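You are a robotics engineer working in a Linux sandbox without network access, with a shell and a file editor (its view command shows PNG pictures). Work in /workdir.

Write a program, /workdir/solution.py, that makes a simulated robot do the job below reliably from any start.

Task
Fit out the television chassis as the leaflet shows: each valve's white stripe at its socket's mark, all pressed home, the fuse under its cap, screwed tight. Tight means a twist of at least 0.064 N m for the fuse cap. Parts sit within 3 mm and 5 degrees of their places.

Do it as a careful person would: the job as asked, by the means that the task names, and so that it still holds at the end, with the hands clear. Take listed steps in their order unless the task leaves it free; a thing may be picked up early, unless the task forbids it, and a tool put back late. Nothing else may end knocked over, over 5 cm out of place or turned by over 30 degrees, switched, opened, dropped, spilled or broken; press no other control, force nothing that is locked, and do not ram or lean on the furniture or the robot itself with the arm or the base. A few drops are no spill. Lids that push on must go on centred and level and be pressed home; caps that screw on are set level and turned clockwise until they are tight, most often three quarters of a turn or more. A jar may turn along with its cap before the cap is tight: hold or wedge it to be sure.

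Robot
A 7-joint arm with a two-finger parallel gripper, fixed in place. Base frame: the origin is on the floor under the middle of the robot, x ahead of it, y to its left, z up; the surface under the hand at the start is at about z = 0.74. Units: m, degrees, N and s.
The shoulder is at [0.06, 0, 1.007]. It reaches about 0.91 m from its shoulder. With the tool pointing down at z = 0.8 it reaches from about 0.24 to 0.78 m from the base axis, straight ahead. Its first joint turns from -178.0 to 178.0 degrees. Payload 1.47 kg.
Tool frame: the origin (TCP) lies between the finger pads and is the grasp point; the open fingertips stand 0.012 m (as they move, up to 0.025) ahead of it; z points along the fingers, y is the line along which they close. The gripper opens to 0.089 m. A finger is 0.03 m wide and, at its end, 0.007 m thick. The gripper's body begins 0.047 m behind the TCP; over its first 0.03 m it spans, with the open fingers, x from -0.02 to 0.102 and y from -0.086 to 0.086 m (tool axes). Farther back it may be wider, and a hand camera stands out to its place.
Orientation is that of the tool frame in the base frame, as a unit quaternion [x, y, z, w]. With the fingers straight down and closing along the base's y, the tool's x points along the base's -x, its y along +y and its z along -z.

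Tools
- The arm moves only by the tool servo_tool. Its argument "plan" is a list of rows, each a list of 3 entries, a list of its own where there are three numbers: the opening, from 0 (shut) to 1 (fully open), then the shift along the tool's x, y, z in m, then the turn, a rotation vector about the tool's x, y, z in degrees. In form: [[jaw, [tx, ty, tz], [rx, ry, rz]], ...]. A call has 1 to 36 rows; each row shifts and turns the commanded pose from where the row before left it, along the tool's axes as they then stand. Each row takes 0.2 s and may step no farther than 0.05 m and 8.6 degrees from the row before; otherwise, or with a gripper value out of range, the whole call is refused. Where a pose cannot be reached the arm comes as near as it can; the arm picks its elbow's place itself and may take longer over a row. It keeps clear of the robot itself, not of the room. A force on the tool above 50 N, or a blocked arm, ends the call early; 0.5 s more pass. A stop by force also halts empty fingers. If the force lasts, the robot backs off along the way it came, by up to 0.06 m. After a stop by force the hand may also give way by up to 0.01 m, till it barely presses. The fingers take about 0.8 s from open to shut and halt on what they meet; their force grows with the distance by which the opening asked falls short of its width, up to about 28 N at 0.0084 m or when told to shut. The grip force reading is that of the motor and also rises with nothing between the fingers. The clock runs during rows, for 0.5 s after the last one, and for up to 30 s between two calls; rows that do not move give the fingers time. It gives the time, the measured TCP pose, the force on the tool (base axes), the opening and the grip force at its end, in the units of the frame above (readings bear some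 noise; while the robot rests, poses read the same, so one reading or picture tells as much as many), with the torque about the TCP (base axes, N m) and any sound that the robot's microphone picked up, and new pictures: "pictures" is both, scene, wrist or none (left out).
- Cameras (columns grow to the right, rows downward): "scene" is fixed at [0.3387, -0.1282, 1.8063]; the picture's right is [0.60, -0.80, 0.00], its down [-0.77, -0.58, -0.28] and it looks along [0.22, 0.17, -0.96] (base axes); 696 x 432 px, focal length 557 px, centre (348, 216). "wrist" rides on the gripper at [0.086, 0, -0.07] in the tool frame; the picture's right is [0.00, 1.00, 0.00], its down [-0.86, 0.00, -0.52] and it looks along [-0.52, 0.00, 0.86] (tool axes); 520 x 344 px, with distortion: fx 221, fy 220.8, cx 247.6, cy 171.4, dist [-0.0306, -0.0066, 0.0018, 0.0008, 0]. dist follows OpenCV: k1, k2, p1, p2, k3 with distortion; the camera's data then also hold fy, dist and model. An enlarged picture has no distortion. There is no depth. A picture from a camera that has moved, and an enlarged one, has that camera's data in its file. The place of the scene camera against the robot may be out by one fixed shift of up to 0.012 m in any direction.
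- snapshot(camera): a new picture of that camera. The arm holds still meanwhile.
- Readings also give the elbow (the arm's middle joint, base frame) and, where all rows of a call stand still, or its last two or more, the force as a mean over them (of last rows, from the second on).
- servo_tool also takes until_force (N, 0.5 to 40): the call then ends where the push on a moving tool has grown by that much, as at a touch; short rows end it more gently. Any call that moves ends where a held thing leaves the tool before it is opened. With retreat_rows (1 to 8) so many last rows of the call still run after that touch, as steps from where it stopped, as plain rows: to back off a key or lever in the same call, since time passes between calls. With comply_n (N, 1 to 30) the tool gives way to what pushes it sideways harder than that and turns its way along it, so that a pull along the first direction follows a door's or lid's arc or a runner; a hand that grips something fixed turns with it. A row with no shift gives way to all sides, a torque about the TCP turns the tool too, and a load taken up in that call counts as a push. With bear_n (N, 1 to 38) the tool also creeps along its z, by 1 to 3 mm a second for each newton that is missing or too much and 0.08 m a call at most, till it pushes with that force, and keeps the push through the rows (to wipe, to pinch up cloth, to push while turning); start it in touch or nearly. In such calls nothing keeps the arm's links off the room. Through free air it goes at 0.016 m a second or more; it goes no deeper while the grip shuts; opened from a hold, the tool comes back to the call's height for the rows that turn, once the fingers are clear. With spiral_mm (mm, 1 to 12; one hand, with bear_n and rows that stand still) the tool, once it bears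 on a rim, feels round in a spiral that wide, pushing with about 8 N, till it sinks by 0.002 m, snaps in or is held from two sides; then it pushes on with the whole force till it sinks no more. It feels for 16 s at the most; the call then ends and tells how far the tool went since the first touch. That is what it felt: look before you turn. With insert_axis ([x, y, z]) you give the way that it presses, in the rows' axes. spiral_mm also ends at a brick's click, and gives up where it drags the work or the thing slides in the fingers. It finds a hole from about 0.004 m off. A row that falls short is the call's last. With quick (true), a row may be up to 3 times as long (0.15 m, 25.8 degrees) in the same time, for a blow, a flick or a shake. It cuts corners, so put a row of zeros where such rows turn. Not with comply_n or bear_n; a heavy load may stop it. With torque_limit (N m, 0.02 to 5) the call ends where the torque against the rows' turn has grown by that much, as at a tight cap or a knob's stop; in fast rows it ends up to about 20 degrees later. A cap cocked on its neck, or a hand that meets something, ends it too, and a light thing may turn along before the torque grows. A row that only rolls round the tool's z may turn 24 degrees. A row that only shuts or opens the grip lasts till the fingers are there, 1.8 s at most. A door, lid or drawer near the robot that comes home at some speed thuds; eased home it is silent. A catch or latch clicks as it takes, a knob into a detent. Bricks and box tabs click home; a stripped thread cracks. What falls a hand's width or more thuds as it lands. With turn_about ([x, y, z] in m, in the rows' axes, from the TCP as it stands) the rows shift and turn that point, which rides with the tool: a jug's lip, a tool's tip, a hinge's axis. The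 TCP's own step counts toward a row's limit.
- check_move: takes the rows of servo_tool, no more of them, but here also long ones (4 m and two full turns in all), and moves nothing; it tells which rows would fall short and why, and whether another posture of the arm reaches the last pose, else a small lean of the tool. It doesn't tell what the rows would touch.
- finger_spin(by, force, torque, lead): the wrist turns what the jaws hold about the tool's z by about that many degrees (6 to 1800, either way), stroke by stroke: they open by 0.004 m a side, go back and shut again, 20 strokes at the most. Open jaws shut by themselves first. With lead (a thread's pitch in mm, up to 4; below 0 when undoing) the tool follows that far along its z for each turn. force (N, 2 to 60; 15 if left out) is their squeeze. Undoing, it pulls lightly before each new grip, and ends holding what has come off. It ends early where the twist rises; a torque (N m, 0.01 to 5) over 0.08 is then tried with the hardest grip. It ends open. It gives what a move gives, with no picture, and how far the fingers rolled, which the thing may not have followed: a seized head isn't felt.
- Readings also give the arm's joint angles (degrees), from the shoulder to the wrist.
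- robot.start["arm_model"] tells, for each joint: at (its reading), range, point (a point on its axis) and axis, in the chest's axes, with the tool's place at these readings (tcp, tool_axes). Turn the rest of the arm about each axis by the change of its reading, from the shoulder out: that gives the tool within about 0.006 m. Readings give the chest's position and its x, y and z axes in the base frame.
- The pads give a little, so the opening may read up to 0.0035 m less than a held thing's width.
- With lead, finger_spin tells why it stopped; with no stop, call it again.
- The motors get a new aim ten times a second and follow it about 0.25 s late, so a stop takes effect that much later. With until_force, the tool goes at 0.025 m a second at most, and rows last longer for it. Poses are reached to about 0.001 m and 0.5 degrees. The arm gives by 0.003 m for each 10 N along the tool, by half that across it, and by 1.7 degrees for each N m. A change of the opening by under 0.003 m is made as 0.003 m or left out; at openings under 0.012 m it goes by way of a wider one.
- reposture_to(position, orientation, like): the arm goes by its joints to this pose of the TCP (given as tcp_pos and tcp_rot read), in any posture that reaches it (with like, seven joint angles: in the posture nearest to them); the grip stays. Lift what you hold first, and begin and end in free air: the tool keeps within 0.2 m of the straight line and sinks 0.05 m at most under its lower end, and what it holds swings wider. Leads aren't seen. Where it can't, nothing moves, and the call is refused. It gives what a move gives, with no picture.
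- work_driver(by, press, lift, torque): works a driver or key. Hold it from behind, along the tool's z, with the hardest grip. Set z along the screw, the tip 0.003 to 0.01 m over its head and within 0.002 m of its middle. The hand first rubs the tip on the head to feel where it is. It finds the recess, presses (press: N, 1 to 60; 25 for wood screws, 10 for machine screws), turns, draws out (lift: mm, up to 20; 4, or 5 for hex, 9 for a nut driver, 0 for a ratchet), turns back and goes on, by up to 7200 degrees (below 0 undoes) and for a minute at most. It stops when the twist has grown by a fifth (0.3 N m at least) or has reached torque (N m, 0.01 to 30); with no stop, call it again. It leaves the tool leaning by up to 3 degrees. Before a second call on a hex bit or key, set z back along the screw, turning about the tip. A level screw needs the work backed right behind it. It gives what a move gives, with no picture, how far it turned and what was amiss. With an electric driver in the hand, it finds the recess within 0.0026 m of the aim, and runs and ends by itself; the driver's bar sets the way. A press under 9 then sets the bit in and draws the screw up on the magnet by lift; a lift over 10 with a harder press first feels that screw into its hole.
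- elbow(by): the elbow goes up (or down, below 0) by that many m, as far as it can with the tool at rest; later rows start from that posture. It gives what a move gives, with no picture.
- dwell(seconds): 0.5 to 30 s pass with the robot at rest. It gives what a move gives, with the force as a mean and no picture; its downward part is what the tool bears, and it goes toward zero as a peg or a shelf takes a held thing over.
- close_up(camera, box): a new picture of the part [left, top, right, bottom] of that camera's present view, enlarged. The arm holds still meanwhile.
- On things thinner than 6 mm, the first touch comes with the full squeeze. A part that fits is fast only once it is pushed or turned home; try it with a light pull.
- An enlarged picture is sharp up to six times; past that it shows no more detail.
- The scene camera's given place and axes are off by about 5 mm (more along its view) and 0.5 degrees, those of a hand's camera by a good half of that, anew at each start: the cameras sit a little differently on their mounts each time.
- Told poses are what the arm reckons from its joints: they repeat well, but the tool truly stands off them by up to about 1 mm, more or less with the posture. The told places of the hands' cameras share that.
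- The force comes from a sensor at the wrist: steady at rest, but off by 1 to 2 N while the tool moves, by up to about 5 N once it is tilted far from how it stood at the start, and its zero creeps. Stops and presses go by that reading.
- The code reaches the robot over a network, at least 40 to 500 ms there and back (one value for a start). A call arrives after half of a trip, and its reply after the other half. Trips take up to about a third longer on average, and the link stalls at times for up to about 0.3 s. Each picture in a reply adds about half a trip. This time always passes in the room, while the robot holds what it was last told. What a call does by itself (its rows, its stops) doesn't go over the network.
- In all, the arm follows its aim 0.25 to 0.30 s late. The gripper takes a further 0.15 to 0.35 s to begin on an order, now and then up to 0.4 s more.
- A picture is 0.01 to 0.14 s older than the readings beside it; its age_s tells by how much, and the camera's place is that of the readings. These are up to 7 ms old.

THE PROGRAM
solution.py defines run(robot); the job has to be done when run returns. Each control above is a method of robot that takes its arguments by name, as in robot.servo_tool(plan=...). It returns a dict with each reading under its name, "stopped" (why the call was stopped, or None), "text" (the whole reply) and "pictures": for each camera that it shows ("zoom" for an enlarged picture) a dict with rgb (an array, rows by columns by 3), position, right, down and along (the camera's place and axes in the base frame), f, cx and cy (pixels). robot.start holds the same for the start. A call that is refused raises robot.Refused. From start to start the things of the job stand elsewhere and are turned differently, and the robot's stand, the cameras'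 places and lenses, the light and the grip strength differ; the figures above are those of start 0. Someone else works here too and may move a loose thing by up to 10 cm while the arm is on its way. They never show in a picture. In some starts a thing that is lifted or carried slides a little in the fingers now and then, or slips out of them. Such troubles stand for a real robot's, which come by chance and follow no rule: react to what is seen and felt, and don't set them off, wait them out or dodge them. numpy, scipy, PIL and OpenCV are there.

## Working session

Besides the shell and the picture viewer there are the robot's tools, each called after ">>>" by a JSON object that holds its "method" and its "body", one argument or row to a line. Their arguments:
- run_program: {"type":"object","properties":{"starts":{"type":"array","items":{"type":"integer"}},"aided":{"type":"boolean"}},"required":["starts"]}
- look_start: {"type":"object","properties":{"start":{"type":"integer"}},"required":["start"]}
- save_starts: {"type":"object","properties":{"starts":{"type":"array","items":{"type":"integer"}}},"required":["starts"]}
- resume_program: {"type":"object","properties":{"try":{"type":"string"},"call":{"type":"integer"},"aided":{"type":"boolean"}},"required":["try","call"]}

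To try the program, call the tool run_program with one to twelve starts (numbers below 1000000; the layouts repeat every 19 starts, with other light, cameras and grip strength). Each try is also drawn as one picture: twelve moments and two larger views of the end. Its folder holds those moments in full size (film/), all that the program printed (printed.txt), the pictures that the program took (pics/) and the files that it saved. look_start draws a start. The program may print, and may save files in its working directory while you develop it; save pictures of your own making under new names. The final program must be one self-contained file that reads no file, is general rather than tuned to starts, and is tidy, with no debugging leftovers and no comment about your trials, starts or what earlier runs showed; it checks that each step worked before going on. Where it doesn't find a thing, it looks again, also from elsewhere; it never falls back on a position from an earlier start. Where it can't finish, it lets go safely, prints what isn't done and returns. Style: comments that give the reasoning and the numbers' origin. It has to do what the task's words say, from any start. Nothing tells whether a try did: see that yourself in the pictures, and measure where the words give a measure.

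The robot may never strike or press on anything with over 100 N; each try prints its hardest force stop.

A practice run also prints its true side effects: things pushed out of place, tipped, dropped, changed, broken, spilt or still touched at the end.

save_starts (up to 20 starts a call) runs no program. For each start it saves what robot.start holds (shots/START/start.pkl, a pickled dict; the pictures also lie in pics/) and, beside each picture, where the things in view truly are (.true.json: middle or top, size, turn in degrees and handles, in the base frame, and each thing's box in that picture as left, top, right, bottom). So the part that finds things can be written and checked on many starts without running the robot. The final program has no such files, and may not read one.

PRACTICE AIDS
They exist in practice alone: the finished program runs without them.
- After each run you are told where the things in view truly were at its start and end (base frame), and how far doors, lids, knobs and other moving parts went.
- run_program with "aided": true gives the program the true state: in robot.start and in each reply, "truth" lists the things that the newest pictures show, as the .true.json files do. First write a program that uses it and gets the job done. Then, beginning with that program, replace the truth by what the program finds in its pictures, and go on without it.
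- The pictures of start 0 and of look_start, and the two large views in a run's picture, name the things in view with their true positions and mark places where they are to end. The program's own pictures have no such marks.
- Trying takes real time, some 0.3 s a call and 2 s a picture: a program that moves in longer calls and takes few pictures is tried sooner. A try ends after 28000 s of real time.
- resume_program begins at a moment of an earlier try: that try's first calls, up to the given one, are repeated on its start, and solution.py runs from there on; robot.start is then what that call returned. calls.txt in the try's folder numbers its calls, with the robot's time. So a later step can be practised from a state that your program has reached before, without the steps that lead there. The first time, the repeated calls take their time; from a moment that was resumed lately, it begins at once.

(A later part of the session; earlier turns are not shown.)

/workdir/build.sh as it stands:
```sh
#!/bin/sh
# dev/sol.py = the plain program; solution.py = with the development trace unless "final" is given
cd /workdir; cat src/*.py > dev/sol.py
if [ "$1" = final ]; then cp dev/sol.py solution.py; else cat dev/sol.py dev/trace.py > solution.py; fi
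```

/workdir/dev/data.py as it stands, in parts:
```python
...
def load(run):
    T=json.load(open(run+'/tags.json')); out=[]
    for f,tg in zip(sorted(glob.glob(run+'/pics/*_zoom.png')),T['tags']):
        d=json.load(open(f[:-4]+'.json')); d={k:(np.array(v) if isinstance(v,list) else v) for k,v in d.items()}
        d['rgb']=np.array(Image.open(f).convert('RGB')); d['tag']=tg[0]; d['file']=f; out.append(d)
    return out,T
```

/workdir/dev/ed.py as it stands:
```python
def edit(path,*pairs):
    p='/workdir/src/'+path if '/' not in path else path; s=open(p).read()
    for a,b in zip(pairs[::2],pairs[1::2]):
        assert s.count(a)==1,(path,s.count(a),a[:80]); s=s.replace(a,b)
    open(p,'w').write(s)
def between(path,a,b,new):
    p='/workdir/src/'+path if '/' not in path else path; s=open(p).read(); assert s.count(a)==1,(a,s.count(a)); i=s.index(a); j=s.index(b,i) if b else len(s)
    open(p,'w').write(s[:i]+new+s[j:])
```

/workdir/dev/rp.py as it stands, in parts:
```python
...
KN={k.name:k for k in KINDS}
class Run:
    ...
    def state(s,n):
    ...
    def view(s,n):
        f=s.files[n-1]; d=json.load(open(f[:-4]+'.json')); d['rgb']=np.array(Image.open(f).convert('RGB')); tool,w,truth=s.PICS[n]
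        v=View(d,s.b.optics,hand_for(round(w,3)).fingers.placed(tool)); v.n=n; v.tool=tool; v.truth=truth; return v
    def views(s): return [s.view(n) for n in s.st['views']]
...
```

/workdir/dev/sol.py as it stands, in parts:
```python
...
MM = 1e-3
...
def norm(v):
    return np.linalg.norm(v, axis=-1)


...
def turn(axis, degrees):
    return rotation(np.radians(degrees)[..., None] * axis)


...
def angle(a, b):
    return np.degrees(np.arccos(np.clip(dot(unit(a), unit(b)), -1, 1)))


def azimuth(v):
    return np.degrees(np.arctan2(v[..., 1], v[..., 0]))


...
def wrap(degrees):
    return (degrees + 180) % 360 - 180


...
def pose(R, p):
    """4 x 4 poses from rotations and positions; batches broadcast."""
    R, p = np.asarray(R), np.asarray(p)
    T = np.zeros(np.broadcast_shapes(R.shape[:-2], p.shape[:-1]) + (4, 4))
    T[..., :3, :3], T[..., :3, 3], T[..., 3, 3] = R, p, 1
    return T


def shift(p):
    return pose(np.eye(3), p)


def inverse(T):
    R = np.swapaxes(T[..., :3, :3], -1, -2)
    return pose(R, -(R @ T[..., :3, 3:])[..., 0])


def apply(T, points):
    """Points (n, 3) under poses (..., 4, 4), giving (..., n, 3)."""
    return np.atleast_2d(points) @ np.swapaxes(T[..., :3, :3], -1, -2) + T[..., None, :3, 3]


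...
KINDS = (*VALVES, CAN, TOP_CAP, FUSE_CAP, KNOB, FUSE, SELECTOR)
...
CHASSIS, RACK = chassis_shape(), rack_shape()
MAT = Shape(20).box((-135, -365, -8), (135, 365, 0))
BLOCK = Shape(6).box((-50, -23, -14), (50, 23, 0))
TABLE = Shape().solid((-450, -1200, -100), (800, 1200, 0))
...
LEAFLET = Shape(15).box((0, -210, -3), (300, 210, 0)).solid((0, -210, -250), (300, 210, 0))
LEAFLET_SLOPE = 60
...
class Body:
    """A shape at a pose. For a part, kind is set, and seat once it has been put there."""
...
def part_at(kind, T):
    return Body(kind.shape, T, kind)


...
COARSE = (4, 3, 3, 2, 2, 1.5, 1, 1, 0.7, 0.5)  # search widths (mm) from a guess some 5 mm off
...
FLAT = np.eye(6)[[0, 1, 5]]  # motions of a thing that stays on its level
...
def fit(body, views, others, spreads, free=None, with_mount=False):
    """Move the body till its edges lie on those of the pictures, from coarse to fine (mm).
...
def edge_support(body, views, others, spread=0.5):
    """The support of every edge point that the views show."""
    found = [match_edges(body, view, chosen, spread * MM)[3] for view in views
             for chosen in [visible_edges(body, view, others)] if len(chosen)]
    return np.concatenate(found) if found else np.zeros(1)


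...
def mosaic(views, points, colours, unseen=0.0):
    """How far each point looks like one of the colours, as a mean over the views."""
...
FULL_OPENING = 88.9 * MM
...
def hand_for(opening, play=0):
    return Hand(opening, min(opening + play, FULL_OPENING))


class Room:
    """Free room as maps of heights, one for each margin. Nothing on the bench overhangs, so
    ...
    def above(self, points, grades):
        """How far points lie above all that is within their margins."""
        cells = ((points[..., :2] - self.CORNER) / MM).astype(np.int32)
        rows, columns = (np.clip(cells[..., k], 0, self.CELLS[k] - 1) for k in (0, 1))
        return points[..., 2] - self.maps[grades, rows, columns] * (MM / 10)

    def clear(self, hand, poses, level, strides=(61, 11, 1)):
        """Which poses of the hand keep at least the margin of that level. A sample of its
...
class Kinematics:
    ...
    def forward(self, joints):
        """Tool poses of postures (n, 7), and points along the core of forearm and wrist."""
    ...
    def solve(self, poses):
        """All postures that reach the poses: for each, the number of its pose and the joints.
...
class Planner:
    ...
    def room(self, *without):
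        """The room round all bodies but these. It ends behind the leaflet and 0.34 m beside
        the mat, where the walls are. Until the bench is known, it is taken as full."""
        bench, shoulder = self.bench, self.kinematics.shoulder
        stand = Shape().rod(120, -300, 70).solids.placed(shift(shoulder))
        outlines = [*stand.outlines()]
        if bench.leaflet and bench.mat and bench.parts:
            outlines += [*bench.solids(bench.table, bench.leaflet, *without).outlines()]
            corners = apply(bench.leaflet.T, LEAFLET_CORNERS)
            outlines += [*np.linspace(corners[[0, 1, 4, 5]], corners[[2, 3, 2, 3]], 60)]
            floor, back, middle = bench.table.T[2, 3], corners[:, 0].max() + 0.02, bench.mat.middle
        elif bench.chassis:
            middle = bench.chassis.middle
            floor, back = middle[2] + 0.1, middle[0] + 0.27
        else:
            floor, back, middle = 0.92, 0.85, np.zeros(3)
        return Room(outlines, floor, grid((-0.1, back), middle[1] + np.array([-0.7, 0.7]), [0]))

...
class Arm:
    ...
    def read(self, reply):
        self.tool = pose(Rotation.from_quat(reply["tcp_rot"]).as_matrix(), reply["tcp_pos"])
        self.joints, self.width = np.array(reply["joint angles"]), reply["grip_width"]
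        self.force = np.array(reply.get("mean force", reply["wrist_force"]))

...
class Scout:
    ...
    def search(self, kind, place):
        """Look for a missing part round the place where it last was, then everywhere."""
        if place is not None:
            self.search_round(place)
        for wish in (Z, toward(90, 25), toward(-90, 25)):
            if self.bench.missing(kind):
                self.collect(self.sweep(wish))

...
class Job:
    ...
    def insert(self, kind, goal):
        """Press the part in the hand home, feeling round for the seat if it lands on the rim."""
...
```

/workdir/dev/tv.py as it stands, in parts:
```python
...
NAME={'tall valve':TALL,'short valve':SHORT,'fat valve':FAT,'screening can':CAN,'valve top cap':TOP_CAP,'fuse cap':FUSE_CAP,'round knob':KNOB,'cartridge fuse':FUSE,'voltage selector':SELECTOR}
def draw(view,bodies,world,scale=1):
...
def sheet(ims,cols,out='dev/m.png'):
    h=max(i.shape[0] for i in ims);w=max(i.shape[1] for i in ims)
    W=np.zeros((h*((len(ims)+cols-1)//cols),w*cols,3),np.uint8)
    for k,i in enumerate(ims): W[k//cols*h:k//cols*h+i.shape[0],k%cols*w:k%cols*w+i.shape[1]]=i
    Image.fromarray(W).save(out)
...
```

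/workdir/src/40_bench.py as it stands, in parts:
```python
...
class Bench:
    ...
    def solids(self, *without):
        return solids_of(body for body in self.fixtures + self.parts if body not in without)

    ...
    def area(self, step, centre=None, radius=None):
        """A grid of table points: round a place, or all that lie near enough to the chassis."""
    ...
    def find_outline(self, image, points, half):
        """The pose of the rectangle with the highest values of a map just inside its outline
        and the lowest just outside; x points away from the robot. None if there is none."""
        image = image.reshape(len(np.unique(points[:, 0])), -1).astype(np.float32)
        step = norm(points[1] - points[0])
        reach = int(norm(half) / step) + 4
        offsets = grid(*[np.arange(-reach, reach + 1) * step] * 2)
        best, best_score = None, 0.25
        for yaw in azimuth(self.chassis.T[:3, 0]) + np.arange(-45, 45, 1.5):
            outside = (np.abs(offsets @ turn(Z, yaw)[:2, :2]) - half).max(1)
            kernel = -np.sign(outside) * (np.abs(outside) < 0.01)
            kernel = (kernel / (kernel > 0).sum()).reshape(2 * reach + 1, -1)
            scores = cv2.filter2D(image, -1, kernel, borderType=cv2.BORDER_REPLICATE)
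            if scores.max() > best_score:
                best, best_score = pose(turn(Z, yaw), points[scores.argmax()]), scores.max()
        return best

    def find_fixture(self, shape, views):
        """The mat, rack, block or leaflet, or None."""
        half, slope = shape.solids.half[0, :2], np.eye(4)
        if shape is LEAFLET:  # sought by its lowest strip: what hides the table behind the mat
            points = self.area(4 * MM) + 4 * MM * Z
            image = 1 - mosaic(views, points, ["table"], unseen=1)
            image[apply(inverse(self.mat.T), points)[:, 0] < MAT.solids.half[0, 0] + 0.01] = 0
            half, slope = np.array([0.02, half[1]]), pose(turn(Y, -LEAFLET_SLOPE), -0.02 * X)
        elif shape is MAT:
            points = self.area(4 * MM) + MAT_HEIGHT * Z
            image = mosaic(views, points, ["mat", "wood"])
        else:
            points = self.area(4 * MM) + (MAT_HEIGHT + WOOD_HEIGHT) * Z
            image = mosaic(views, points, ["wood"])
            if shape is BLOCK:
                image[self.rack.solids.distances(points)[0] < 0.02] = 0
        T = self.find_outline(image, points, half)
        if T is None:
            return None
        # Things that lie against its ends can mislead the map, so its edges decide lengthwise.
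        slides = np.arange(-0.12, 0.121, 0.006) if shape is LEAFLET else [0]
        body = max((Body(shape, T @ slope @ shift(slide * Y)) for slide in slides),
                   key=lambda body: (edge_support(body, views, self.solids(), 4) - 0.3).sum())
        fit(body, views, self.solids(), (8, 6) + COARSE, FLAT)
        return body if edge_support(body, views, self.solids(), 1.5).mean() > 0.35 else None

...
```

View /workdir/dev/m.png

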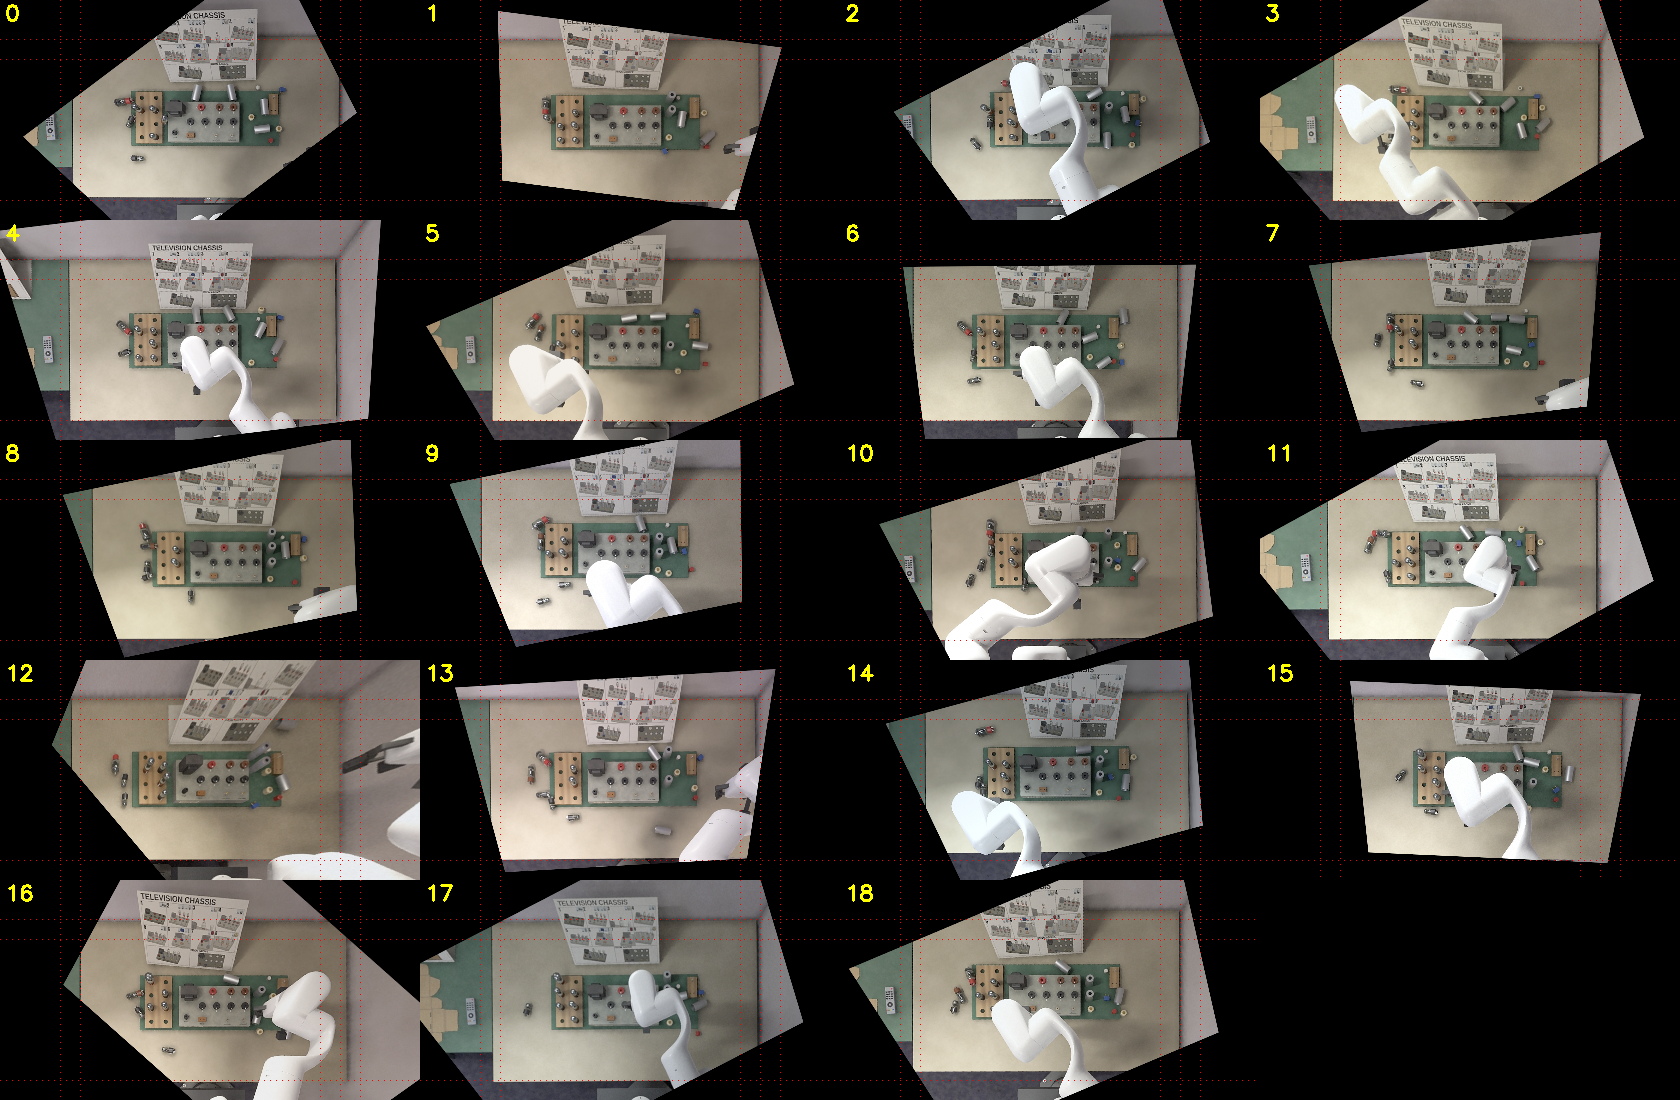

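```bash
cd /workdir && cat > dev/e10.py <<'EOF'

import pickle, time
def run(robot):
    np.set_printoptions(suppress=True, linewidth=200, precision=1)
    S=pickle.load(open('/workdir/runs/016_start1/states.pkl','rb'))[0]; st=[s for s in S if s['tag']=='plan'][0]
    J=Job(robot); b=J.bench; KN={k.name:k for k in KINDS}
    for k,sh in dict(chassis=CHASSIS,table=TABLE,mat=MAT,rack=RACK,block=BLOCK,leaflet=LEAFLET).items(): setattr(b,k,Body(sh,st['fixtures'][k]))
    b.parts=[part_at(KN[n],T) for n,T,_,_ in st['parts']]
    arm,P=J.arm,J.planner; kin=arm.kinematics; kin.high[3]=172; room=P.room(); hand=hand_for(FULL_OPENING)
    rng=np.random.default_rng(int(abs(arm.joints.sum())*100)); L=[]; t0=time.time()
    def hop(q):
        T=kin.forward(q[None])[0][0]; a=arm.joints
        try: r=robot.reposture_to(position=T[:3,3].tolist(),like=q.tolist(),orientation=Rotation.from_matrix(T[:3,:3]).as_quat().tolist())
        except robot.Refused as e: L.append((a,q,None,str(e))); return False
        arm.read(r); arm.aim=arm.tool; L.append((a,q,arm.joints,r['stopped'])); return not r['stopped']
    n=0
    while time.time()-t0<420:
        k=400; p=rng.uniform([.3,-.3,.8],[.7,.45,.95],(k,3)); tilt=rng.uniform(0,70,k); az=rng.uniform(-180,180,k)
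        Rm=turn(Z,az)@turn(Y,180-tilt)@turn(Z,rng.choice([0,180],k)+rng.normal(0,20,k)); T=pose(Rm,p)
        T=T[room.clear(hand,T,Room.AIRY)]; i,q=kin.solve(T); core=kin.forward(q)[1]
        ok=(room.above(core,Room.ARM).min(1)>0)&(core[...,1].min(1)>-.45)
        if rng.random()<.75: ok&=q[:,3]>138
        q=q[ok]
        if not len(q): continue
        q=q[np.argsort(np.abs(q-arm.joints).max(1))[rng.integers(min(len(q),12))]]
        route=P.route(arm.joints,q,room,hand)
        if route is None:
            n+=1
            if n>30: print('stuck',arm.joints); break
            continue
        n=0
        for w in route:
            if not hop(w): break
    pickle.dump(L,open('hops.pkl','wb')); print(len(L),sum(l[2] is None for l in L),[l[3][:30] for l in L if l[2] is not None and l[3]])
EOF
python3 - <<'EOF'
import sys; sys.path.insert(0,'dev')
from ed import *
edit('60_plan.py','middle[1] + np.array([-0.7, 0.7])','middle[1] + np.array([-0.63, 0.7])')
EOF
./build.sh final; cat dev/sol.py dev/e10.py > solution.py
```

```text
(no output)
```

>>> {"method": "run_program", "body": {
  "starts": [1,20]
}}

```text
start 1: the program ran to its end; ended at 1479 s after 814 calls; force stops 0; side effects: none; picture: runs/017_start1/film.png
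truly, at the start (base frame, m): short valve middle [0.496, 0.31, 0.783], turned -90.0 degrees; short valve middle [0.56, 0.38, 0.783], turned -90.0 degrees; short valve middle [0.624, 0.31, 0.783], turned -30.0 degrees; short valve middle [0.496, 0.38, 0.783], turned -90.0 degrees; tall valve middle [0.56, 0.31, 0.794], turned -140.0 degrees; tall valve middle [0.594, 0.436, 0.792], turned -20.0 degrees; fat valve middle [0.665, 0.462, 0.759], turned 89.0 degrees; screening can middle [0.512, -0.32, 0.763], turned -142.0 degrees; screening can middle [0.597, -0.195, 0.767], turned 167.0 degrees; screening can middle [0.632, -0.137, 0.784], turned -90.0 degrees; screening can middle [0.697, -0.137, 0.784], turned -90.0 degrees; valve top cap middle [0.705, -0.181, 0.756], turned -139.0 degrees; round knob middle [0.634, -0.308, 0.749], turned -85.0 degrees; round knob middle [0.514, -0.135, 0.757], turned 95.0 degrees; voltage selector middle [0.451, -0.121, 0.753], turned -152.0 degrees; fuse cap middle [0.47, -0.321, 0.751], turned -5.0 degrees
truly, at the end (base frame, m): short valve middle [0.496, 0.31, 0.783], turned -90.0 degrees; short valve middle [0.56, 0.38, 0.783], turned -90.0 degrees; short valve middle [0.624, 0.31, 0.783], turned -30.0 degrees; short valve middle [0.496, 0.38, 0.783], turned -90.0 degrees; tall valve middle [0.56, 0.31, 0.794], turned -140.0 degrees; tall valve middle [0.594, 0.436, 0.792], turned -20.0 degrees; fat valve middle [0.665, 0.462, 0.759], turned 89.0 degrees; screening can middle [0.512, -0.32, 0.763], turned -142.0 degrees; screening can middle [0.597, -0.195, 0.767], turned 167.0 degrees; screening can middle [0.632, -0.137, 0.784], turned -90.0 degrees; screening can middle [0.697, -0.137, 0.784], turned -90.0 degrees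; valve top cap middle [0.705, -0.181, 0.756], turned -139.0 degrees; round knob middle [0.634, -0.308, 0.749], turned -85.0 degrees; round knob middle [0.514, -0.135, 0.757], turned 95.0 degrees; voltage selector middle [0.451, -0.121, 0.753], turned -152.0 degrees; fuse cap middle [0.47, -0.321, 0.751], turned -5.0 degrees
814 1 []

start 20: the program ran to its end; ended at 1496 s after 745 calls; force stops 0; side effects: none; picture: runs/017_start20/film.png
truly, at the start (base frame, m): short valve middle [0.496, 0.31, 0.783], turned -90.0 degrees; short valve middle [0.56, 0.38, 0.783], turned -90.0 degrees; short valve middle [0.624, 0.31, 0.783], turned -30.0 degrees; short valve middle [0.496, 0.38, 0.783], turned -90.0 degrees; tall valve middle [0.56, 0.31, 0.794], turned -140.0 degrees; tall valve middle [0.594, 0.436, 0.792], turned -20.0 degrees; fat valve middle [0.665, 0.462, 0.759], turned 89.0 degrees; screening can middle [0.512, -0.32, 0.763], turned -142.0 degrees; screening can middle [0.597, -0.195, 0.767], turned 167.0 degrees; screening can middle [0.632, -0.137, 0.784], turned -90.0 degrees; screening can middle [0.697, -0.137, 0.784], turned -90.0 degrees; valve top cap middle [0.705, -0.181, 0.756], turned -139.0 degrees; round knob middle [0.634, -0.308, 0.749], turned -85.0 degrees; round knob middle [0.514, -0.135, 0.757], turned 95.0 degrees; voltage selector middle [0.451, -0.121, 0.753], turned -152.0 degrees; fuse cap middle [0.47, -0.321, 0.751], turned -5.0 degrees
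truly, at the end (base frame, m): short valve middle [0.496, 0.31, 0.783], turned -90.0 degrees; short valve middle [0.56, 0.38, 0.783], turned -90.0 degrees; short valve middle [0.624, 0.31, 0.783], turned -30.0 degrees; short valve middle [0.496, 0.38, 0.783], turned -90.0 degrees; tall valve middle [0.56, 0.31, 0.794], turned -140.0 degrees; tall valve middle [0.594, 0.436, 0.792], turned -20.0 degrees; fat valve middle [0.665, 0.462, 0.759], turned 89.0 degrees; screening can middle [0.512, -0.32, 0.763], turned -142.0 degrees; screening can middle [0.597, -0.195, 0.767], turned 167.0 degrees; screening can middle [0.632, -0.137, 0.784], turned -90.0 degrees; screening can middle [0.697, -0.137, 0.784], turned -90.0 degrees; valve top cap middle [0.705, -0.181, 0.756], turned -139.0 degrees; round knob middle [0.634, -0.308, 0.749], turned -85.0 degrees; round knob middle [0.514, -0.135, 0.757], turned 95.0 degrees; voltage selector middle [0.451, -0.121, 0.753], turned -152.0 degrees; fuse cap middle [0.47, -0.321, 0.751], turned -5.0 degrees
745 0 []
```

```bash
cd /workdir && cat > dev/t33.py <<'EOF'
import pickle,numpy as np,glob
np.set_printoptions(suppress=True,linewidth=200,precision=0)
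L=sum((pickle.load(open(f,'rb')) for f in glob.glob('runs/017*/hops.pkl')),[])
Q=np.array([l[1] for l in L]); print(np.percentile(Q,[0,5,25,50,75,95,100],axis=0)); print(np.percentile([np.abs(l[0]-l[1]).max() for l in L],[50,90,99,100]))
n=0
for a,q,r,s in L:
    if r is None or np.abs(r-q).max()>6:
        n+=1
        if r is None or np.abs(r-q)[3:].max()>6 and n%3==0: print(a,q,r,s)
print(n); print(((Q[:,3]>150)&(Q[:,5]<-60)).sum(), (Q[:,3]>160).sum())
EOF
python3 dev/t33.py | head -50
```

```text
[[ -72.  -56.   -8.   84. -154.  -76. -169.]
 [ -40.  -32.    0.  118.  -64.   12. -143.]
 [ -20.  -18.    0.  140.  -20.   36.  -78.]
 [   1.   -9.    0.  146.   -1.   48.  -16.]
 [  21.    0.    0.  152.   19.   59.   72.]
 [  46.   14.    0.  160.   63.   77.  139.]
 [  82.   38.   14.  168.  168.  105.  169.]]
[ 41.  61.  83. 110.]
[ -8.  12.  -1. 144.  87. -34. -30.] [-45.   2.   0. 141.  13.  40. -71.] None it found no way there; nothing moved
159
2 87
```

```bash
cd /workdir && cat >> dev/t33.py <<'EOF'
print('neg'); 
for a,q,r,s in L:
    if q[5]<-3 or a[5]<-3: print(a,q,'REF' if r is None else np.abs(r-q).max().round())
EOF
python3 dev/t33.py | sed -n '/neg/,$p' | sed -E 's/\.//g; s/ +/ /g' | head -60; sed -n 40,48p runs/016_start12/log.txt | cut -c16-220
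```

```text
neg
[ 34 -10 1 151 -59 41 -62] [ 31 -2 0 150 -104 -15 -90] 20
[ 32 -2 -0 149 -106 -15 -89] [ 1 0 -0 145 -85 1 -83] 140
[ 60 -2 -3 142 -96 38 -23] [ -1 7 0 146 -78 -22 45] 20
[ 0 7 -1 147 -76 -22 43] [ -61 -8 0 146 -119 -33 81] 20
[ -59 -8 -2 146 -120 -33 81] [ -51 24 0 111 -154 -76 43] 20
[ -52 24 2 111 -154 -75 44] [ -46 16 0 140 -135 -60 26] 10
[ -45 17 -1 140 -134 -60 26] [ 8 4 -1 146 -109 -3 -13] 20
[ 6 4 1 146 -110 -3 -12] [ 60 -8 0 152 -84 53 -51] 30
[ 12 -46 1 164 6 52 -46] [-18 -14 0 157 36 -3 -31] 10
[-18 -14 -0 157 35 -4 -30] [-20 -12 0 140 -5 55 -54] 30
[ -32 -4 9 140 125 19 -110] [ -1 -8 5 145 127 -15 -77] 50
[ 1 -8 3 146 123 -16 -72] [ 30 -12 0 149 129 -50 -43] 10
[ 28 -12 1 150 129 -49 -43] [ 66 35 0 118 135 -73 -25] 10
[ 66 35 -1 118 136 -72 -25] [ 25 -20 0 154 64 20 85] 00
[ 37 -12 -0 149 10 22 -39] [ 60 12 0 154 67 -26 -49] 10
[ 59 12 1 154 66 -26 -49] [ 52 24 0 141 89 -69 -16] 00
[ 52 24 -0 142 89 -69 -16] [ 41 -27 0 159 120 -41 -85] 00
[ 41 -27 0 159 119 -41 -84] [ 49 -2 0 142 121 16 -152] 40
[ 45 -2 4 142 121 16 -153] [ 1 -0 0 146 154 -25 -157] 170
[ 18 -0 -17 146 153 -25 -156] [ 36 -10 -8 150 112 -6 -130] 50
[ 31 -10 -4 150 111 -6 -128] [ 53 -20 0 154 70 12 -103] 10
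[ 28 -13 -1 152 18 23 -76] [ 54 7 0 147 37 -25 -35] 10
[ 54 7 -0 147 37 -25 -34] [ 23 9 -0 145 63 -30 -33] 10
[ 23 9 -1 146 62 -29 -32] [ -9 12 0 143 88 -34 -31] 10
[ -8 12 -1 144 87 -34 -30] [-45 2 0 141 13 40 -71] REF
[ -8 12 -1 144 87 -34 -30] [-28 -12 0 148 72 44 54] 30
[ 28 2 -7 133 -109 26 -65] [ -43 3 0 139 -132 -40 -110] 90
[ -34 3 -9 139 -132 -40 -111] [ -34 25 0 155 -58 -63 -165] 10
[ -35 26 1 154 -58 -62 -165] [ -35 20 1 154 -58 -62 -165] 00
[ -35 21 0 154 -59 -62 -165] [ -34 3 0 153 -62 -14 -115] 20
[ -34 4 1 154 -60 -15 -117] [-32 -14 0 152 -66 34 -65] 00
[-18 2 -8 147 48 10 126] [ -2 22 0 114 75 -21 122] 10
[ -2 22 0 114 76 -20 121] [ 17 6 0 135 45 9 91] 30
[ 35 -10 2 155 14 38 62] [ -9 3 0 150 -4 -14 20] 130
[ 2 4 -13 150 -13 -14 28] [-31 0 0 140 8 39 79] 230
[-19 -6 0 150 147 35 152] [ -4 -2 0 150 142 -3 149] 80
[-12 -2 8 150 141 -3 151] [ 11 1 0 149 138 -42 147] 150
[ -4 1 14 149 138 -42 147] [-29 1 0 139 131 -21 94] 50
[-24 1 -5 139 131 -21 94] [ -1 28 0 120 149 -65 36] 10
[ -1 28 1 120 149 -65 36] [-14 -9 0 141 168 -15 18] 40
[-13 -9 0 141 164 -15 22] [ 43 6 0 142 78 -30 -60] 60
[ 38 6 6 142 79 -31 -61] [ -9 3 0 140 17 32 -54] 30
[ -2 5 -6 132 34 8 -72] [ 13 -4 0 150 92 -34 -52] 60
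[ 6 -4 6 150 92 -34 -52] [ 59 -12 0 148 103 -22 -108] 10
[ 57 -12 1 148 102 -22 -107] [ 18 -22 1 150 59 21 -98] 10
[-32 -12 -1 150 18 45 87] [-13 12 0 147 -24 -26 14] 10
[-12 12 -0 147 -23 -25 14] [-14 -20 0 156 -60 28 91] 10
[-22 -6 3 159 -12 8 167] [ 36 -9 0 152 28 -5 160] 20
[ 36 -9 1 152 30 -5 158] [ 40 -30 0 157 25 40 134] 10
[ 30 -1 6 146 -10 23 30] [-29 16 0 147 -56 -44 -6] 10
[-28 16 -0 147 -56 -44 -6] [ -36 4 0 148 -120 -58 34] 30
[ -33 3 -3 149 -120 -58 33] [ -10 -9 -2 153 -109 -8 86] 10
[ -11 -9 -0 153 -109 -8 86] [ 12 -21 0 158 -98 42 138] 00
[ 50 10 2 128 22 32 -58] [ 8 4 0 151 -20 -26 -1] 100
[ -1 4 10 151 -18 -26 -3] [ 11 -9 0 158 10 21 -45] 40
[ 18 -14 0 146 -6 62 -162] [ 16 1 0 151 -45 -27 -118] 10
[ 17 1 0 151 -43 -27 -120] [-50 8 0 139 -88 -28 -97] 20
[-48 8 -2 140 -87 -28 -98] [ -6 -3 -1 145 -45 8 -79] 20
[ -25 -10 2 144 -51 6 -158] [ -26 8 0 139 -100 -44 -150] 20
 101  slid s31 False tall valve(633.4,-1.2,844.5|t0 a-0 r0.00) T[-0.4  0.2 -2.5] t0 y-90.0
 101    ! servo_tool snap None [4.2, -0.3, 13.2]
 101  press 12.5:1 11.4:3 9.8:3 9.1:5 8.9:6 8.6:8 8.2:10 7.6:12 7.3:13 6.6:15 6.5:16 6.1:18 2.1:17 2.1:17 2.1:18 2.1:21 2.1:24 2.1:26 2.1:27 2.1:30 2.6:13 2.7:6 2.6:4 2.6:1 lat 3.6 off [-0.5  0.1]
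 104  chassis s33 [-0.3 -0.3  0. ] [567.3  78.  784.8] -0.04
 104  seat s32 0.4 0.3 0.8 tall valve(632.9,-0.9,829.6|t1 a-2 r0.59) T[ 0.1 -0.1  0.4] t0 y-90.0
 107  recognise s34 3 fat valve(658.7,524.1,759.5|t90 a178 r0.65) => fat valve(658.6,524.2,759.3|t90 a178 r0.66) T[-0.6 -0.2 -0.3] t90 y-92.0
 107 plan s35 fat valve(658.6,524.2,759.3|t90 a178 r0.66) -> rack None t0 [497.4 379.9 761.8] cost 3.28 pitch 60 tilt 30/60 roll 0 [ 46  67   0  51 -32  45  68] [ 62  46   0  87 -57  80 -44] 0.2s
 109  picked s36 w 37.2 corr [-0.  -0.1  0. ]
 109    REFUSED reposture_to it found no way there; nothing moved
```

```bash
cd /workdir && cat > dev/t34.py <<'EOF'
from rp import *
import re
def carries(R):
    out=[]
    for n,st in enumerate(R.S):
        if st['tag']=='pick': out.append(dict(n=n,base=st['pics']+2,kind=KN[st['part'][0]],grip=st['grip'],later=[]))
        if st['tag']=='slid': out[-1]['later'].append((n,st['pics']+1))
    return [c for c in out if c['later']]
def tr(R,pic,kind):
    tool,w,truth=R.PICS[pic]; c=[x for x in truth if NAME.get(x['name']) is kind]
    if not c: return None
    x=min(c,key=lambda x:norm(np.array(x['centre'])-tool[:3,3])); return x,apply(inverse(tool),np.array(x['centre']))[0]*1e3,tool,w
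if __name__=='__main__':
  for run in ('016_1','016_12','016_7','016_5','016_6'):
    R=Run(run); cs=carries(R); print(run,len(cs))
    for c in cs:
        a=tr(R,c['base'],c['kind']); s=''; big=False
        if not a: continue
        for n,pic in c['later']:
            b=tr(R,pic,c['kind'])
            if b:
                dy=wrap(b[0]['yaw']-a[0]['yaw']-azimuth(b[2][:3,1])+azimuth(a[2][:3,1]))
                d=b[1]-a[1]; big|=norm(d)>1.9; s+=' | s%d %s t%d dy%.0f w%.1f'%(n,d.round(1),b[0]['tilt'],dy,b[3]*1e3)
        if big: print(' ',c['n'],c['kind'].name,'pitch %.0f'%angle(c['grip'][:3,2],-Z),'t%d w%.1f'%(a[0]['tilt'],a[3]*1e3),s)
EOF
python3 dev/t34.py | sed -E 's/  +/ /g'
```

```text
016_1 28
 49 fat valve pitch 60 t90 w36.8 | s50 [-6. -0.1 1.9] t0 dy45 w36.8 | s51 [-5.7 -0.6 2.5] t0 dy45 w36.8
 193 fuse cap pitch 75 t89 w22.4 | s194 [-1.7 -0.3 -0.2] t1 dy35 w22.4 | s195 [-2.2 0. -0.2] t1 dy35 w22.4
016_12 28
016_7 4
 36 fat valve pitch 120 t90 w38.1 | s37 [1.8 0.5 0.7] t93 dy-17 w37.1 | s38 [0.9 0.7 0.1] t92 dy-10 w37.1
 41 fat valve pitch 75 t90 w38.1 | s42 [ 9.6 0.8 -7.4] t61 dy62 w36.8 | s43 [ 9.9 1. -7.8] t61 dy62 w36.8 | s44 [ 9.6 0.9 -7.5] t61 dy62 w36.8
016_5 3
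016_6 10
```

```bash
cd /workdir && python3 - <<'EOF'
import re,glob,numpy as np
for f in sorted(glob.glob('runs/016*/log.txt')):
    for l in open(f):
        if ' slid ' in l:
            m=re.search(r'T\[(.*?)\]',l); e=np.array(m.group(1).split(),float) if m else np.zeros(3)
            if 'True' in l or np.linalg.norm(e)>2.6: print(f[5:-8],re.sub(' +',' ',l[16:].strip()))
EOF
grep -n "not right\|does not find" -B9 runs/016_start1/log.txt | cut -c1-200 | sed -E 's/ +/ /g' | grep -v "press 1[0-9].*lat.*XX" | tail -32
```

```text
016_start1 90 slid s22 True tall valve(632.7,-66.9,869.4|t0 a-0 r0.00) T[-0.7 0.9 -5.4] t0 y-81.0
016_start1 92 slid s24 False tall valve(632.3,-67.1,845.4|t0 a-0 r0.00) T[-0.3 0.1 -5.4] t0 y-81.0
016_start1 111 slid s37 False tall valve(632.5,0.4,864.8|t0 a-0 r0.00) T[ 0.5 -0.4 -2.8] t0 y-90.0
016_start1 129 slid s50 True fat valve(561.4,310.1,828.8|t0 a1 r0.00) T[-0.4 -0.1 0.2] t0 y150.0
016_start1 137 slid s55 False fat valve(632.1,84.7,870.0|t0 a-0 r0.00) T[ 0.9 0.3 -3. ] t0 y-90.0
016_start1 160 slid s71 False short valve(563.3,-67.4,854.0|t0 a-0 r0.00) T[-0.3 0.4 -3. ] t0 y-90.0
016_start1 162 slid s73 False short valve(563.5,-67.4,833.9|t0 a0 r0.00) T[ 0.5 0.4 -3.9] t0 y-90.0
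016_start1 169 slid s78 True short valve(563.4,-67.3,851.8|t0 a-0 r0.00) T[ 1.6 -0.7 -0.8] t0 y-82.0
016_start1 296 slid s170 True voltage selector(504.0,134.9,830.5|t0 a180 r0.00) T[-3. 0.1 0.5] t1 y90.0
016_start1 298 slid s172 False voltage selector(499.5,134.2,814.6|t0 a179 r0.00) T[-3.5 -0.2 0.4] t1 y90.0
016_start1 307 slid s178 True fuse(510.1,209.6,851.5|t0 a60 r0.00) T[-0.1 0.4 -3.5] t1 y-37.0
016_start1 309 slid s180 False fuse(509.7,209.4,827.8|t0 a60 r0.00) T[ 0.3 0.6 -3.8] t1 y-37.0
016_start1 354 slid s212 True fuse cap(361.7,-302.1,760.5|t0 a-86 r0.00) T[ 0.3 -0.9 1.5] t0 y-153.0
016_start12 99 slid s29 True tall valve(633.1,-1.2,866.9|t0 a-0 r0.00) T[-0.1 0.2 -1.9] t0 y-90.0
016_start12 111 slid s38 True fat valve(499.2,378.0,801.9|t0 a-67 r0.00) T[-2.2 2. -0.9] t1 y-3.0
016_start12 112 slid s39 False fat valve(497.3,380.2,801.8|t0 a-67 r0.00) T[-2.3 1.8 -0.8] t1 y-3.0
016_start12 166 slid s75 True short valve(501.7,383.3,818.5|t0 a47 r0.00) T[-2.7 -2.3 2.5] t3 y55.0
016_start12 167 slid s76 False short valve(497.3,379.7,785.9|t0 a47 r0.00) T[-2.3 -2.7 2.1] t3 y55.0
016_start12 225 slid s117 True screening can(363.2,-301.9,793.8|t0 a160 r0.00) T[-0.2 -0.1 2.2] t1 y0.0
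016_start6 174 slid s80 True short valve(500.0,311.8,816.8|t0 a-48 r0.00) T[-3. -1.8 2.2] t3 y-17.0
016_start6 175 slid s81 False short valve(495.5,310.7,785.5|t0 a-48 r0.00) T[-2.5 -1.7 1.5] t3 y-17.0
016_start7 110 slid s37 False fat valve(361.8,-301.7,778.4|t90 a120 r0.00) T[-0.8 0.7 -3.4] t93 y-166.0
016_start7 111 slid s38 False fat valve(362.2,-302.1,762.5|t90 a120 r0.00) T[-1.2 1.1 -2.5] t92 y-159.0
016_start7 117 slid s42 False fat valve(495.8,310.1,833.5|t0 a26 r0.00) T[-2.8 -2.1 11.5] t61 y-179.0
016_start7 118 slid s43 True fat valve(505.2,314.6,798.8|t0 a26 r0.00) T[-12.2 -7.6 14.2] t61 y-179.0
016_start7 119 slid s44 False fat valve(496.1,309.4,801.1|t0 a26 r0.00) T[-12.1 -7.4 13.9] t61 y-179.0
38- 317 504 396 92 press 12.0:3 12.0:4 11.3:6 11.2:8 11.0:8 10.3:11 10.3:4 10.3:2 lat 1.7 off [-0.9 0.9]
39- 326 515 405 92 press 14.1:4 13.6:7 13.1:8 10.6:7 10.5:9 10.5:4 10.8:1 lat 1.6 off [-0.4 -0.9]
40- 336 528 416 92 press 13.7:1 13.2:2 11.0:2 10.9:4 10.6:6 10.3:7 10.1:10 10.1:4 10.1:2 lat 1.6 off [ 0. -1.7]
41- 346 539 425 92 press 12.7:3 12.6:5 11.8:7 10.9:8 10.7:9 10.7:4 10.7:2 lat 1.9 off [-1. -0.2]
42- 358 550 435 92 press 13.3:2 11.6:3 10.9:4 10.6:6 10.5:7 10.4:9 10.5:5 10.6:0 lat 1.9 off [0.3 1.3]
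43- 369 563 446 92 press 12.4:1 12.4:4 11.1:5 10.8:6 10.6:9 10.6:10 10.6:4 10.6:4 10.7:1 lat 1.3 off [0.2 2.7]
44- 378 574 455 92 press 11.9:1 11.4:3 10.9:5 10.6:7 10.6:9 10.6:3 10.7:1 lat 1.1 off [-0.9 4.1]
45- 389 585 465 92 press 11.2:1 10.8:3 10.8:4 10.7:7 10.4:8 10.3:10 10.4:3 10.4:2 lat 2.1 off [0.1 3.5]
46- 399 596 474 92 press 11.0:2 10.9:4 10.7:6 10.5:8 10.4:9 10.5:4 10.5:2 lat 1.5 off [-1.3 2.2]
47: 401 597 475 92 TROUBLE s25 the tall valve does not find its seat 
--
117- 660 1123 895 166 plan s76 short valve(495.2,309.6,784.6|t0 a-0 r0.61) -> chassis 0 t0 [563.5 -67.4 797.5] cost 0.45 pitch 0 tilt 0/0 roll 0 [ 35 24 0 113 0 42 35] [ -7 16 0 118 0 4
118- 665 1135 903 168 picked s77 w 26.4 corr [0. 0.2 0. ]
119- 668 1140 908 169 slid s78 True short valve(563.4,-67.3,851.8|t0 a-0 r0.00) T[ 1.6 -0.7 -0.8] t0 y-82.0
120- 668 1140 909 170 chassis s79 [-0.2 0.1 0. ] [565.3 77.8 785.5] -0.04
121- 670 1142 911 171 slid s80 False short valve(563.4,-67.5,834.4|t0 a-0 r0.00) T[ 0.6 -0.5 -1.4] t0 y-82.0
122- 685 1160 926 171 ! servo_tool snap None [4.4, -0.8, 13.9]
123- 698 1171 935 171 press 12.2:0 11.5:1 10.2:2 9.2:3 7.7:3 6.8:5 6.7:7 6.3:10 6.0:11 5.6:13 5.4:15 5.1:16 4.7:19 0.7:17 0.7:17 0.7:20 0.7:21 0.7:25 0.7:27 0.7:31 0.6:9 0.7:3 0.7:-0 lat 3.2 off [-
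124- 708 1191 950 174 chassis s82 [ 0.4 -0.1 0. ] [565.7 77.6 785.5] -0.19
125- 708 1191 950 174 seat s81 0.3 0.1 8.7 short valve(563.2,-67.6,819.1|t1 a6 r0.61) T[ 0.8 0.6 -0.1] t1 y-82.0
126: 708 1191 950 174 TROUBLE s83 the short valve is not right in its seat 
```

```bash
cd /workdir && cat > dev/t35.py <<'EOF'
from t34 import *
for run,ns in (('016_1',(22,37,55,71,78,170,178)),('016_12',(29,38,75,117)),('016_6',(80,))):
    R=Run(run)
    for c in carries(R):
        if c['later'][0][0] in ns or c['later'][1][0] in ns:
            exp=apply(inverse(c['grip']),c['kind'].middle)[0]*1e3
            print(run,c['n'],c['kind'].name,'pitch %.0f'%angle(c['grip'][:3,2],-Z),'exp',exp.round(1),end=' ')
            a=tr(R,c['base']-1,c['kind']); print('pre',a and (a[0]['centre'],a[0]['tilt'],a[0]['yaw']))
            for pic in [c['base']]+[p for _,p in c['later']]:
                a=tr(R,pic,c['kind']); print('     ',pic,a and (a[1].round(1),a[0]['centre'],a[0]['tilt'],a[0]['yaw'],'%.0f'%azimuth(a[2][:3,1]),round(a[3]*1e3,1)))
EOF
python3 dev/t35.py | sed -E 's/  +/ /g; s/array//'
```

```text
016_1 21 tall valve pitch 0 exp [ 0. -0. 24.2] pre ([0.56, 0.31, 0.794], 0, -140.0)
 89 (([-1.2, -0.3, 25.3]), [0.56, 0.31, 0.794], 0, -140.0, '-170', 28.8)
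 90 (([-1. , -0.4, 25.3]), [0.632, -0.066, 0.864], 0, -81.0, '-120', 28.4)
 92 (([-0.3, 0. , 25.3]), [0.632, -0.067, 0.84], 0, -81.0, '-120', 28.4)
016_1 36 tall valve pitch 0 exp [ 0. -0. 24.2] pre ([0.594, 0.436, 0.792], 0, -20.0)
 110 (([ 0.6, -0.1, 27.3]), [0.594, 0.436, 0.792], 0, -20.0, '-80', 28.8)
 111 (([ 0.6, -0.2, 27. ]), [0.633, 0.0, 0.862], 0, -90.0, '-150', 28.8)
 113 (([ 0.3, -0.4, 26. ]), [0.632, -0.001, 0.843], 0, -90.0, '-150', 28.8)
016_1 54 fat valve pitch 0 exp [ 0. 0. 30.1] pre ([0.559, 0.31, 0.799], 0, 150.0)
 136 (([ 0. , -0.6, 32.8]), [0.559, 0.31, 0.799], 0, 150.0, '-120', 38.0)
 137 (([ 0.3, 0.9, 33.1]), [0.633, 0.085, 0.867], 0, -90.0, '-0', 38.0)
 139 (([ 0.2, 0.3, 32.1]), [0.632, 0.085, 0.847], 0, -90.0, '-0', 38.0)
016_1 70 short valve pitch 0 exp [ 0. 0. 20.2] pre ([0.496, 0.31, 0.783], 0, -90.0)
 159 (([-0. , -0.1, 24.3]), [0.496, 0.31, 0.783], 0, -90.0, '-90', 26.4)
 160 (([-0.3, -0.4, 23.2]), [0.563, -0.067, 0.851], 0, -90.0, '-90', 26.4)
 162 (([ 0.5, -0.4, 24.1]), [0.564, -0.067, 0.83], 0, -90.0, '-90', 26.4)
016_1 77 short valve pitch 0 exp [ 0. 0. 20.2] pre ([0.496, 0.31, 0.783], 0, -90.0)
 168 (([ 0.7, 0.1, 23.1]), [0.496, 0.31, 0.784], 0, -90.0, '-90', 26.4)
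 169 (([ 1.6, 0.7, 23.4]), [0.565, -0.068, 0.851], 0, -82.0, '-90', 26.0)
 171 (([ 0.6, 0.5, 24. ]), [0.564, -0.068, 0.833], 0, -82.0, '-90', 26.0)
016_1 169 voltage selector pitch 15 exp [-9.9 0. 26.4] pre ([0.528, 0.389, 0.768], 90, -120.0)
 295 (([-12. , -0.6, 27.5]), [0.528, 0.389, 0.768], 90, -120.0, '-120', 28.0)
 296 (([-11.6, 0.1, 27.5]), [0.501, 0.135, 0.831], 1, 90.0, '90', 28.0)
 298 (([-11.1, -0.2, 27.4]), [0.496, 0.134, 0.815], 1, 90.0, '89', 28.0)
016_1 177 fuse pitch 7 exp [-6.1 -0. 33. ] pre ([0.687, -0.26, 0.764], 0, -90.0)
 306 (([-6. , -0.1, 33.6]), [0.686, -0.261, 0.764], 2, -90.0, '-114', 6.4)
 307 (([-6. , -0.4, 32.8]), [0.51, 0.21, 0.848], 1, -37.0, '-60', 6.4)
 309 (([-5.6, -0.3, 33.1]), [0.51, 0.21, 0.824], 1, -37.0, '-60', 6.4)
016_12 28 tall valve pitch 0 exp [ 0. -0. 24.2] pre ([0.624, 0.38, 0.794], 0, -90.0)
 98 (([-0.7, -0.4, 23.6]), [0.624, 0.38, 0.795], 0, -90.0, '-30', 28.8)
 99 (([ 0.1, -0.2, 23.9]), [0.633, -0.001, 0.865], 0, -90.0, '-30', 28.8)
 101 (([-0.1, -0.5, 24.5]), [0.633, -0.001, 0.842], 0, -90.0, '-30', 28.8)
016_12 36 fat valve pitch 60 exp [ 7.7 -0. 22.8] pre ([0.658, 0.524, 0.759], 90, -92.0)
 109 (([ 7.5, 0. , 22.1]), [0.658, 0.524, 0.759], 90, -91.0, '-92', 37.2)
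 110 (([ 7.5, -0.3, 22.2]), [0.497, 0.38, 0.834], 1, -3.0, '45', 36.7)
 111 (([ 8.3, -0.1, 22.5]), [0.497, 0.38, 0.801], 1, -3.0, '45', 36.7)
 112 (([ 8.1, -0.3, 22.5]), [0.495, 0.382, 0.801], 1, -3.0, '45', 36.7)
016_12 74 short valve pitch 60 exp [-2.9 0. 20.7] pre ([0.491, 0.479, 0.754], 92, -84.0)
 165 (([-0.6, 0.8, 21.2]), [0.491, 0.479, 0.754], 92, -84.0, '86', 28.3)
 166 (([-0.3, -0.2, 20.8]), [0.499, 0.381, 0.821], 3, 55.0, '-45', 28.3)
 167 (([-0.7, 0.3, 21. ]), [0.495, 0.377, 0.788], 3, 55.0, '-45', 28.3)
016_12 116 screening can pitch 60 exp [ 1.4 -0. 17.5] pre ([0.561, -0.273, 0.767], 90, 101.0)
 224 (([ 1. , 0.1, 18.1]), [0.561, -0.274, 0.767], 90, 76.0, '-68', 37.6)
 225 (([ 1., -0., 18.]), [0.363, -0.302, 0.796], 1, 0.0, '90', 37.6)
 226 (([ 0.8, -0.4, 18.2]), [0.363, -0.302, 0.781], 1, 0.0, '90', 37.6)
016_6 79 short valve pitch 60 exp [-2.9 0. 20.7] pre ([0.399, 0.427, 0.754], 92, 8.0)
 173 (([-2.2, 0.1, 21.9]), [0.399, 0.427, 0.754], 91, 9.0, '11', 28.5)
 174 (([-1.7, 0.9, 21.1]), [0.497, 0.31, 0.819], 3, -17.0, '-75', 28.5)
 175 (([-2. , 1. , 21.9]), [0.493, 0.309, 0.787], 3, -17.0, '-75', 28.5)
```

```bash
cd /workdir && cat > dev/t36.py <<'EOF'
from rp import *
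R=Run('016_4'); b,_=R.state(0); b.optics.grounds=dict(chassis=[b.chassis]); views=[R.view(n) for n in range(9,30)]
points=b.area(4*MM)+4*MM*Z; image=1-mosaic(views,points,['table'],unseen=1)
im0=image.copy(); image[apply(inverse(b.mat.T),points)[:,0]<MAT.solids.half[0,0]+.01]=0
nx=len(np.unique(points[:,0])); T=b.find_outline(image,points,np.array([.02,.21])); print(T)
slope=pose(turn(Y,-LEAFLET_SLOPE),-.02*X); ims=[]
if T is not None:
    sl=np.arange(-.12,.121,.006); sc=[(edge_support(Body(LEAFLET,T@slope@shift(s*Y)),views,b.solids(),4)-.3).sum() for s in sl]; print(np.array(sc).round(0))
    body=Body(LEAFLET,T@slope@shift(sl[np.argmax(sc)]*Y)); fit(body,views,b.solids(),(8,6)+COARSE,FLAT); print(body.T,edge_support(body,views,b.solids(),1.5).mean())
    ims=[draw(v,[body],b.fixtures) for v in views[16:20]]
sheet([cv2.resize(np.dstack([(255*i.reshape(nx,-1)[::-1,::-1]).astype(np.uint8)]*3),(520,344)) for i in (im0,image)]+ims,3)
EOF
python3 dev/t36.py
```

```text
None
```

View /workdir/dev/m.png

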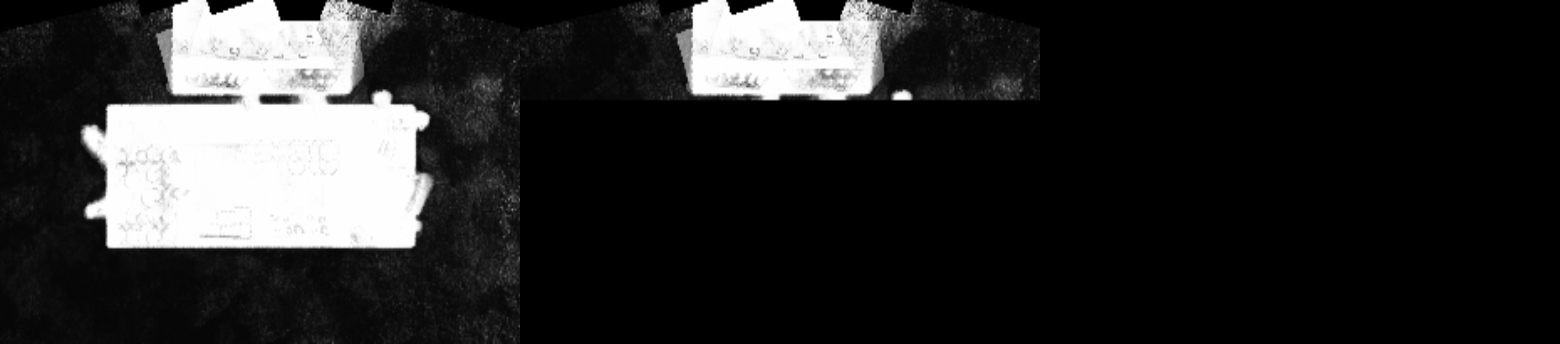

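```bash
cd /workdir && python3 - <<'EOF'
import sys; sys.path.insert(0,'dev')
from ed import *
edit('40_bench.py','''x points away from the robot. None if there is none."""''','''x points away from the robot."""''',
'best, best_score = None, 0.25','best, best_score = None, -np.inf',
'''        if T is None:
            return None
        # Things that lie''','''        # Things that lie''')
EOF
./build.sh; python3 dev/t36.py
```

```text
[[ 1.    0.03  0.    0.76]
 [-0.03  1.    0.   -0.03]
 [ 0.    0.    1.    0.74]
 [ 0.    0.    0.    1.  ]]
[-29. -22. -17. -24. -32. -34. -33. -28. -25. -24. -20. -21. -24. -23. -22. -24. -21. -20. -13.  -9. -11.  -7.  -7. -10. -18. -15.  -7.  -7.  -9. -13. -13. -12. -10.
  -7.  -2.  14.  29.  40.  16.   4.  -2.]
[[ 0.5  -0.   -0.87  0.75]
 [ 0.    1.   -0.    0.08]
 [ 0.87  0.    0.5   0.74]
 [ 0.    0.    0.    1.  ]] 0.709272395915267
```

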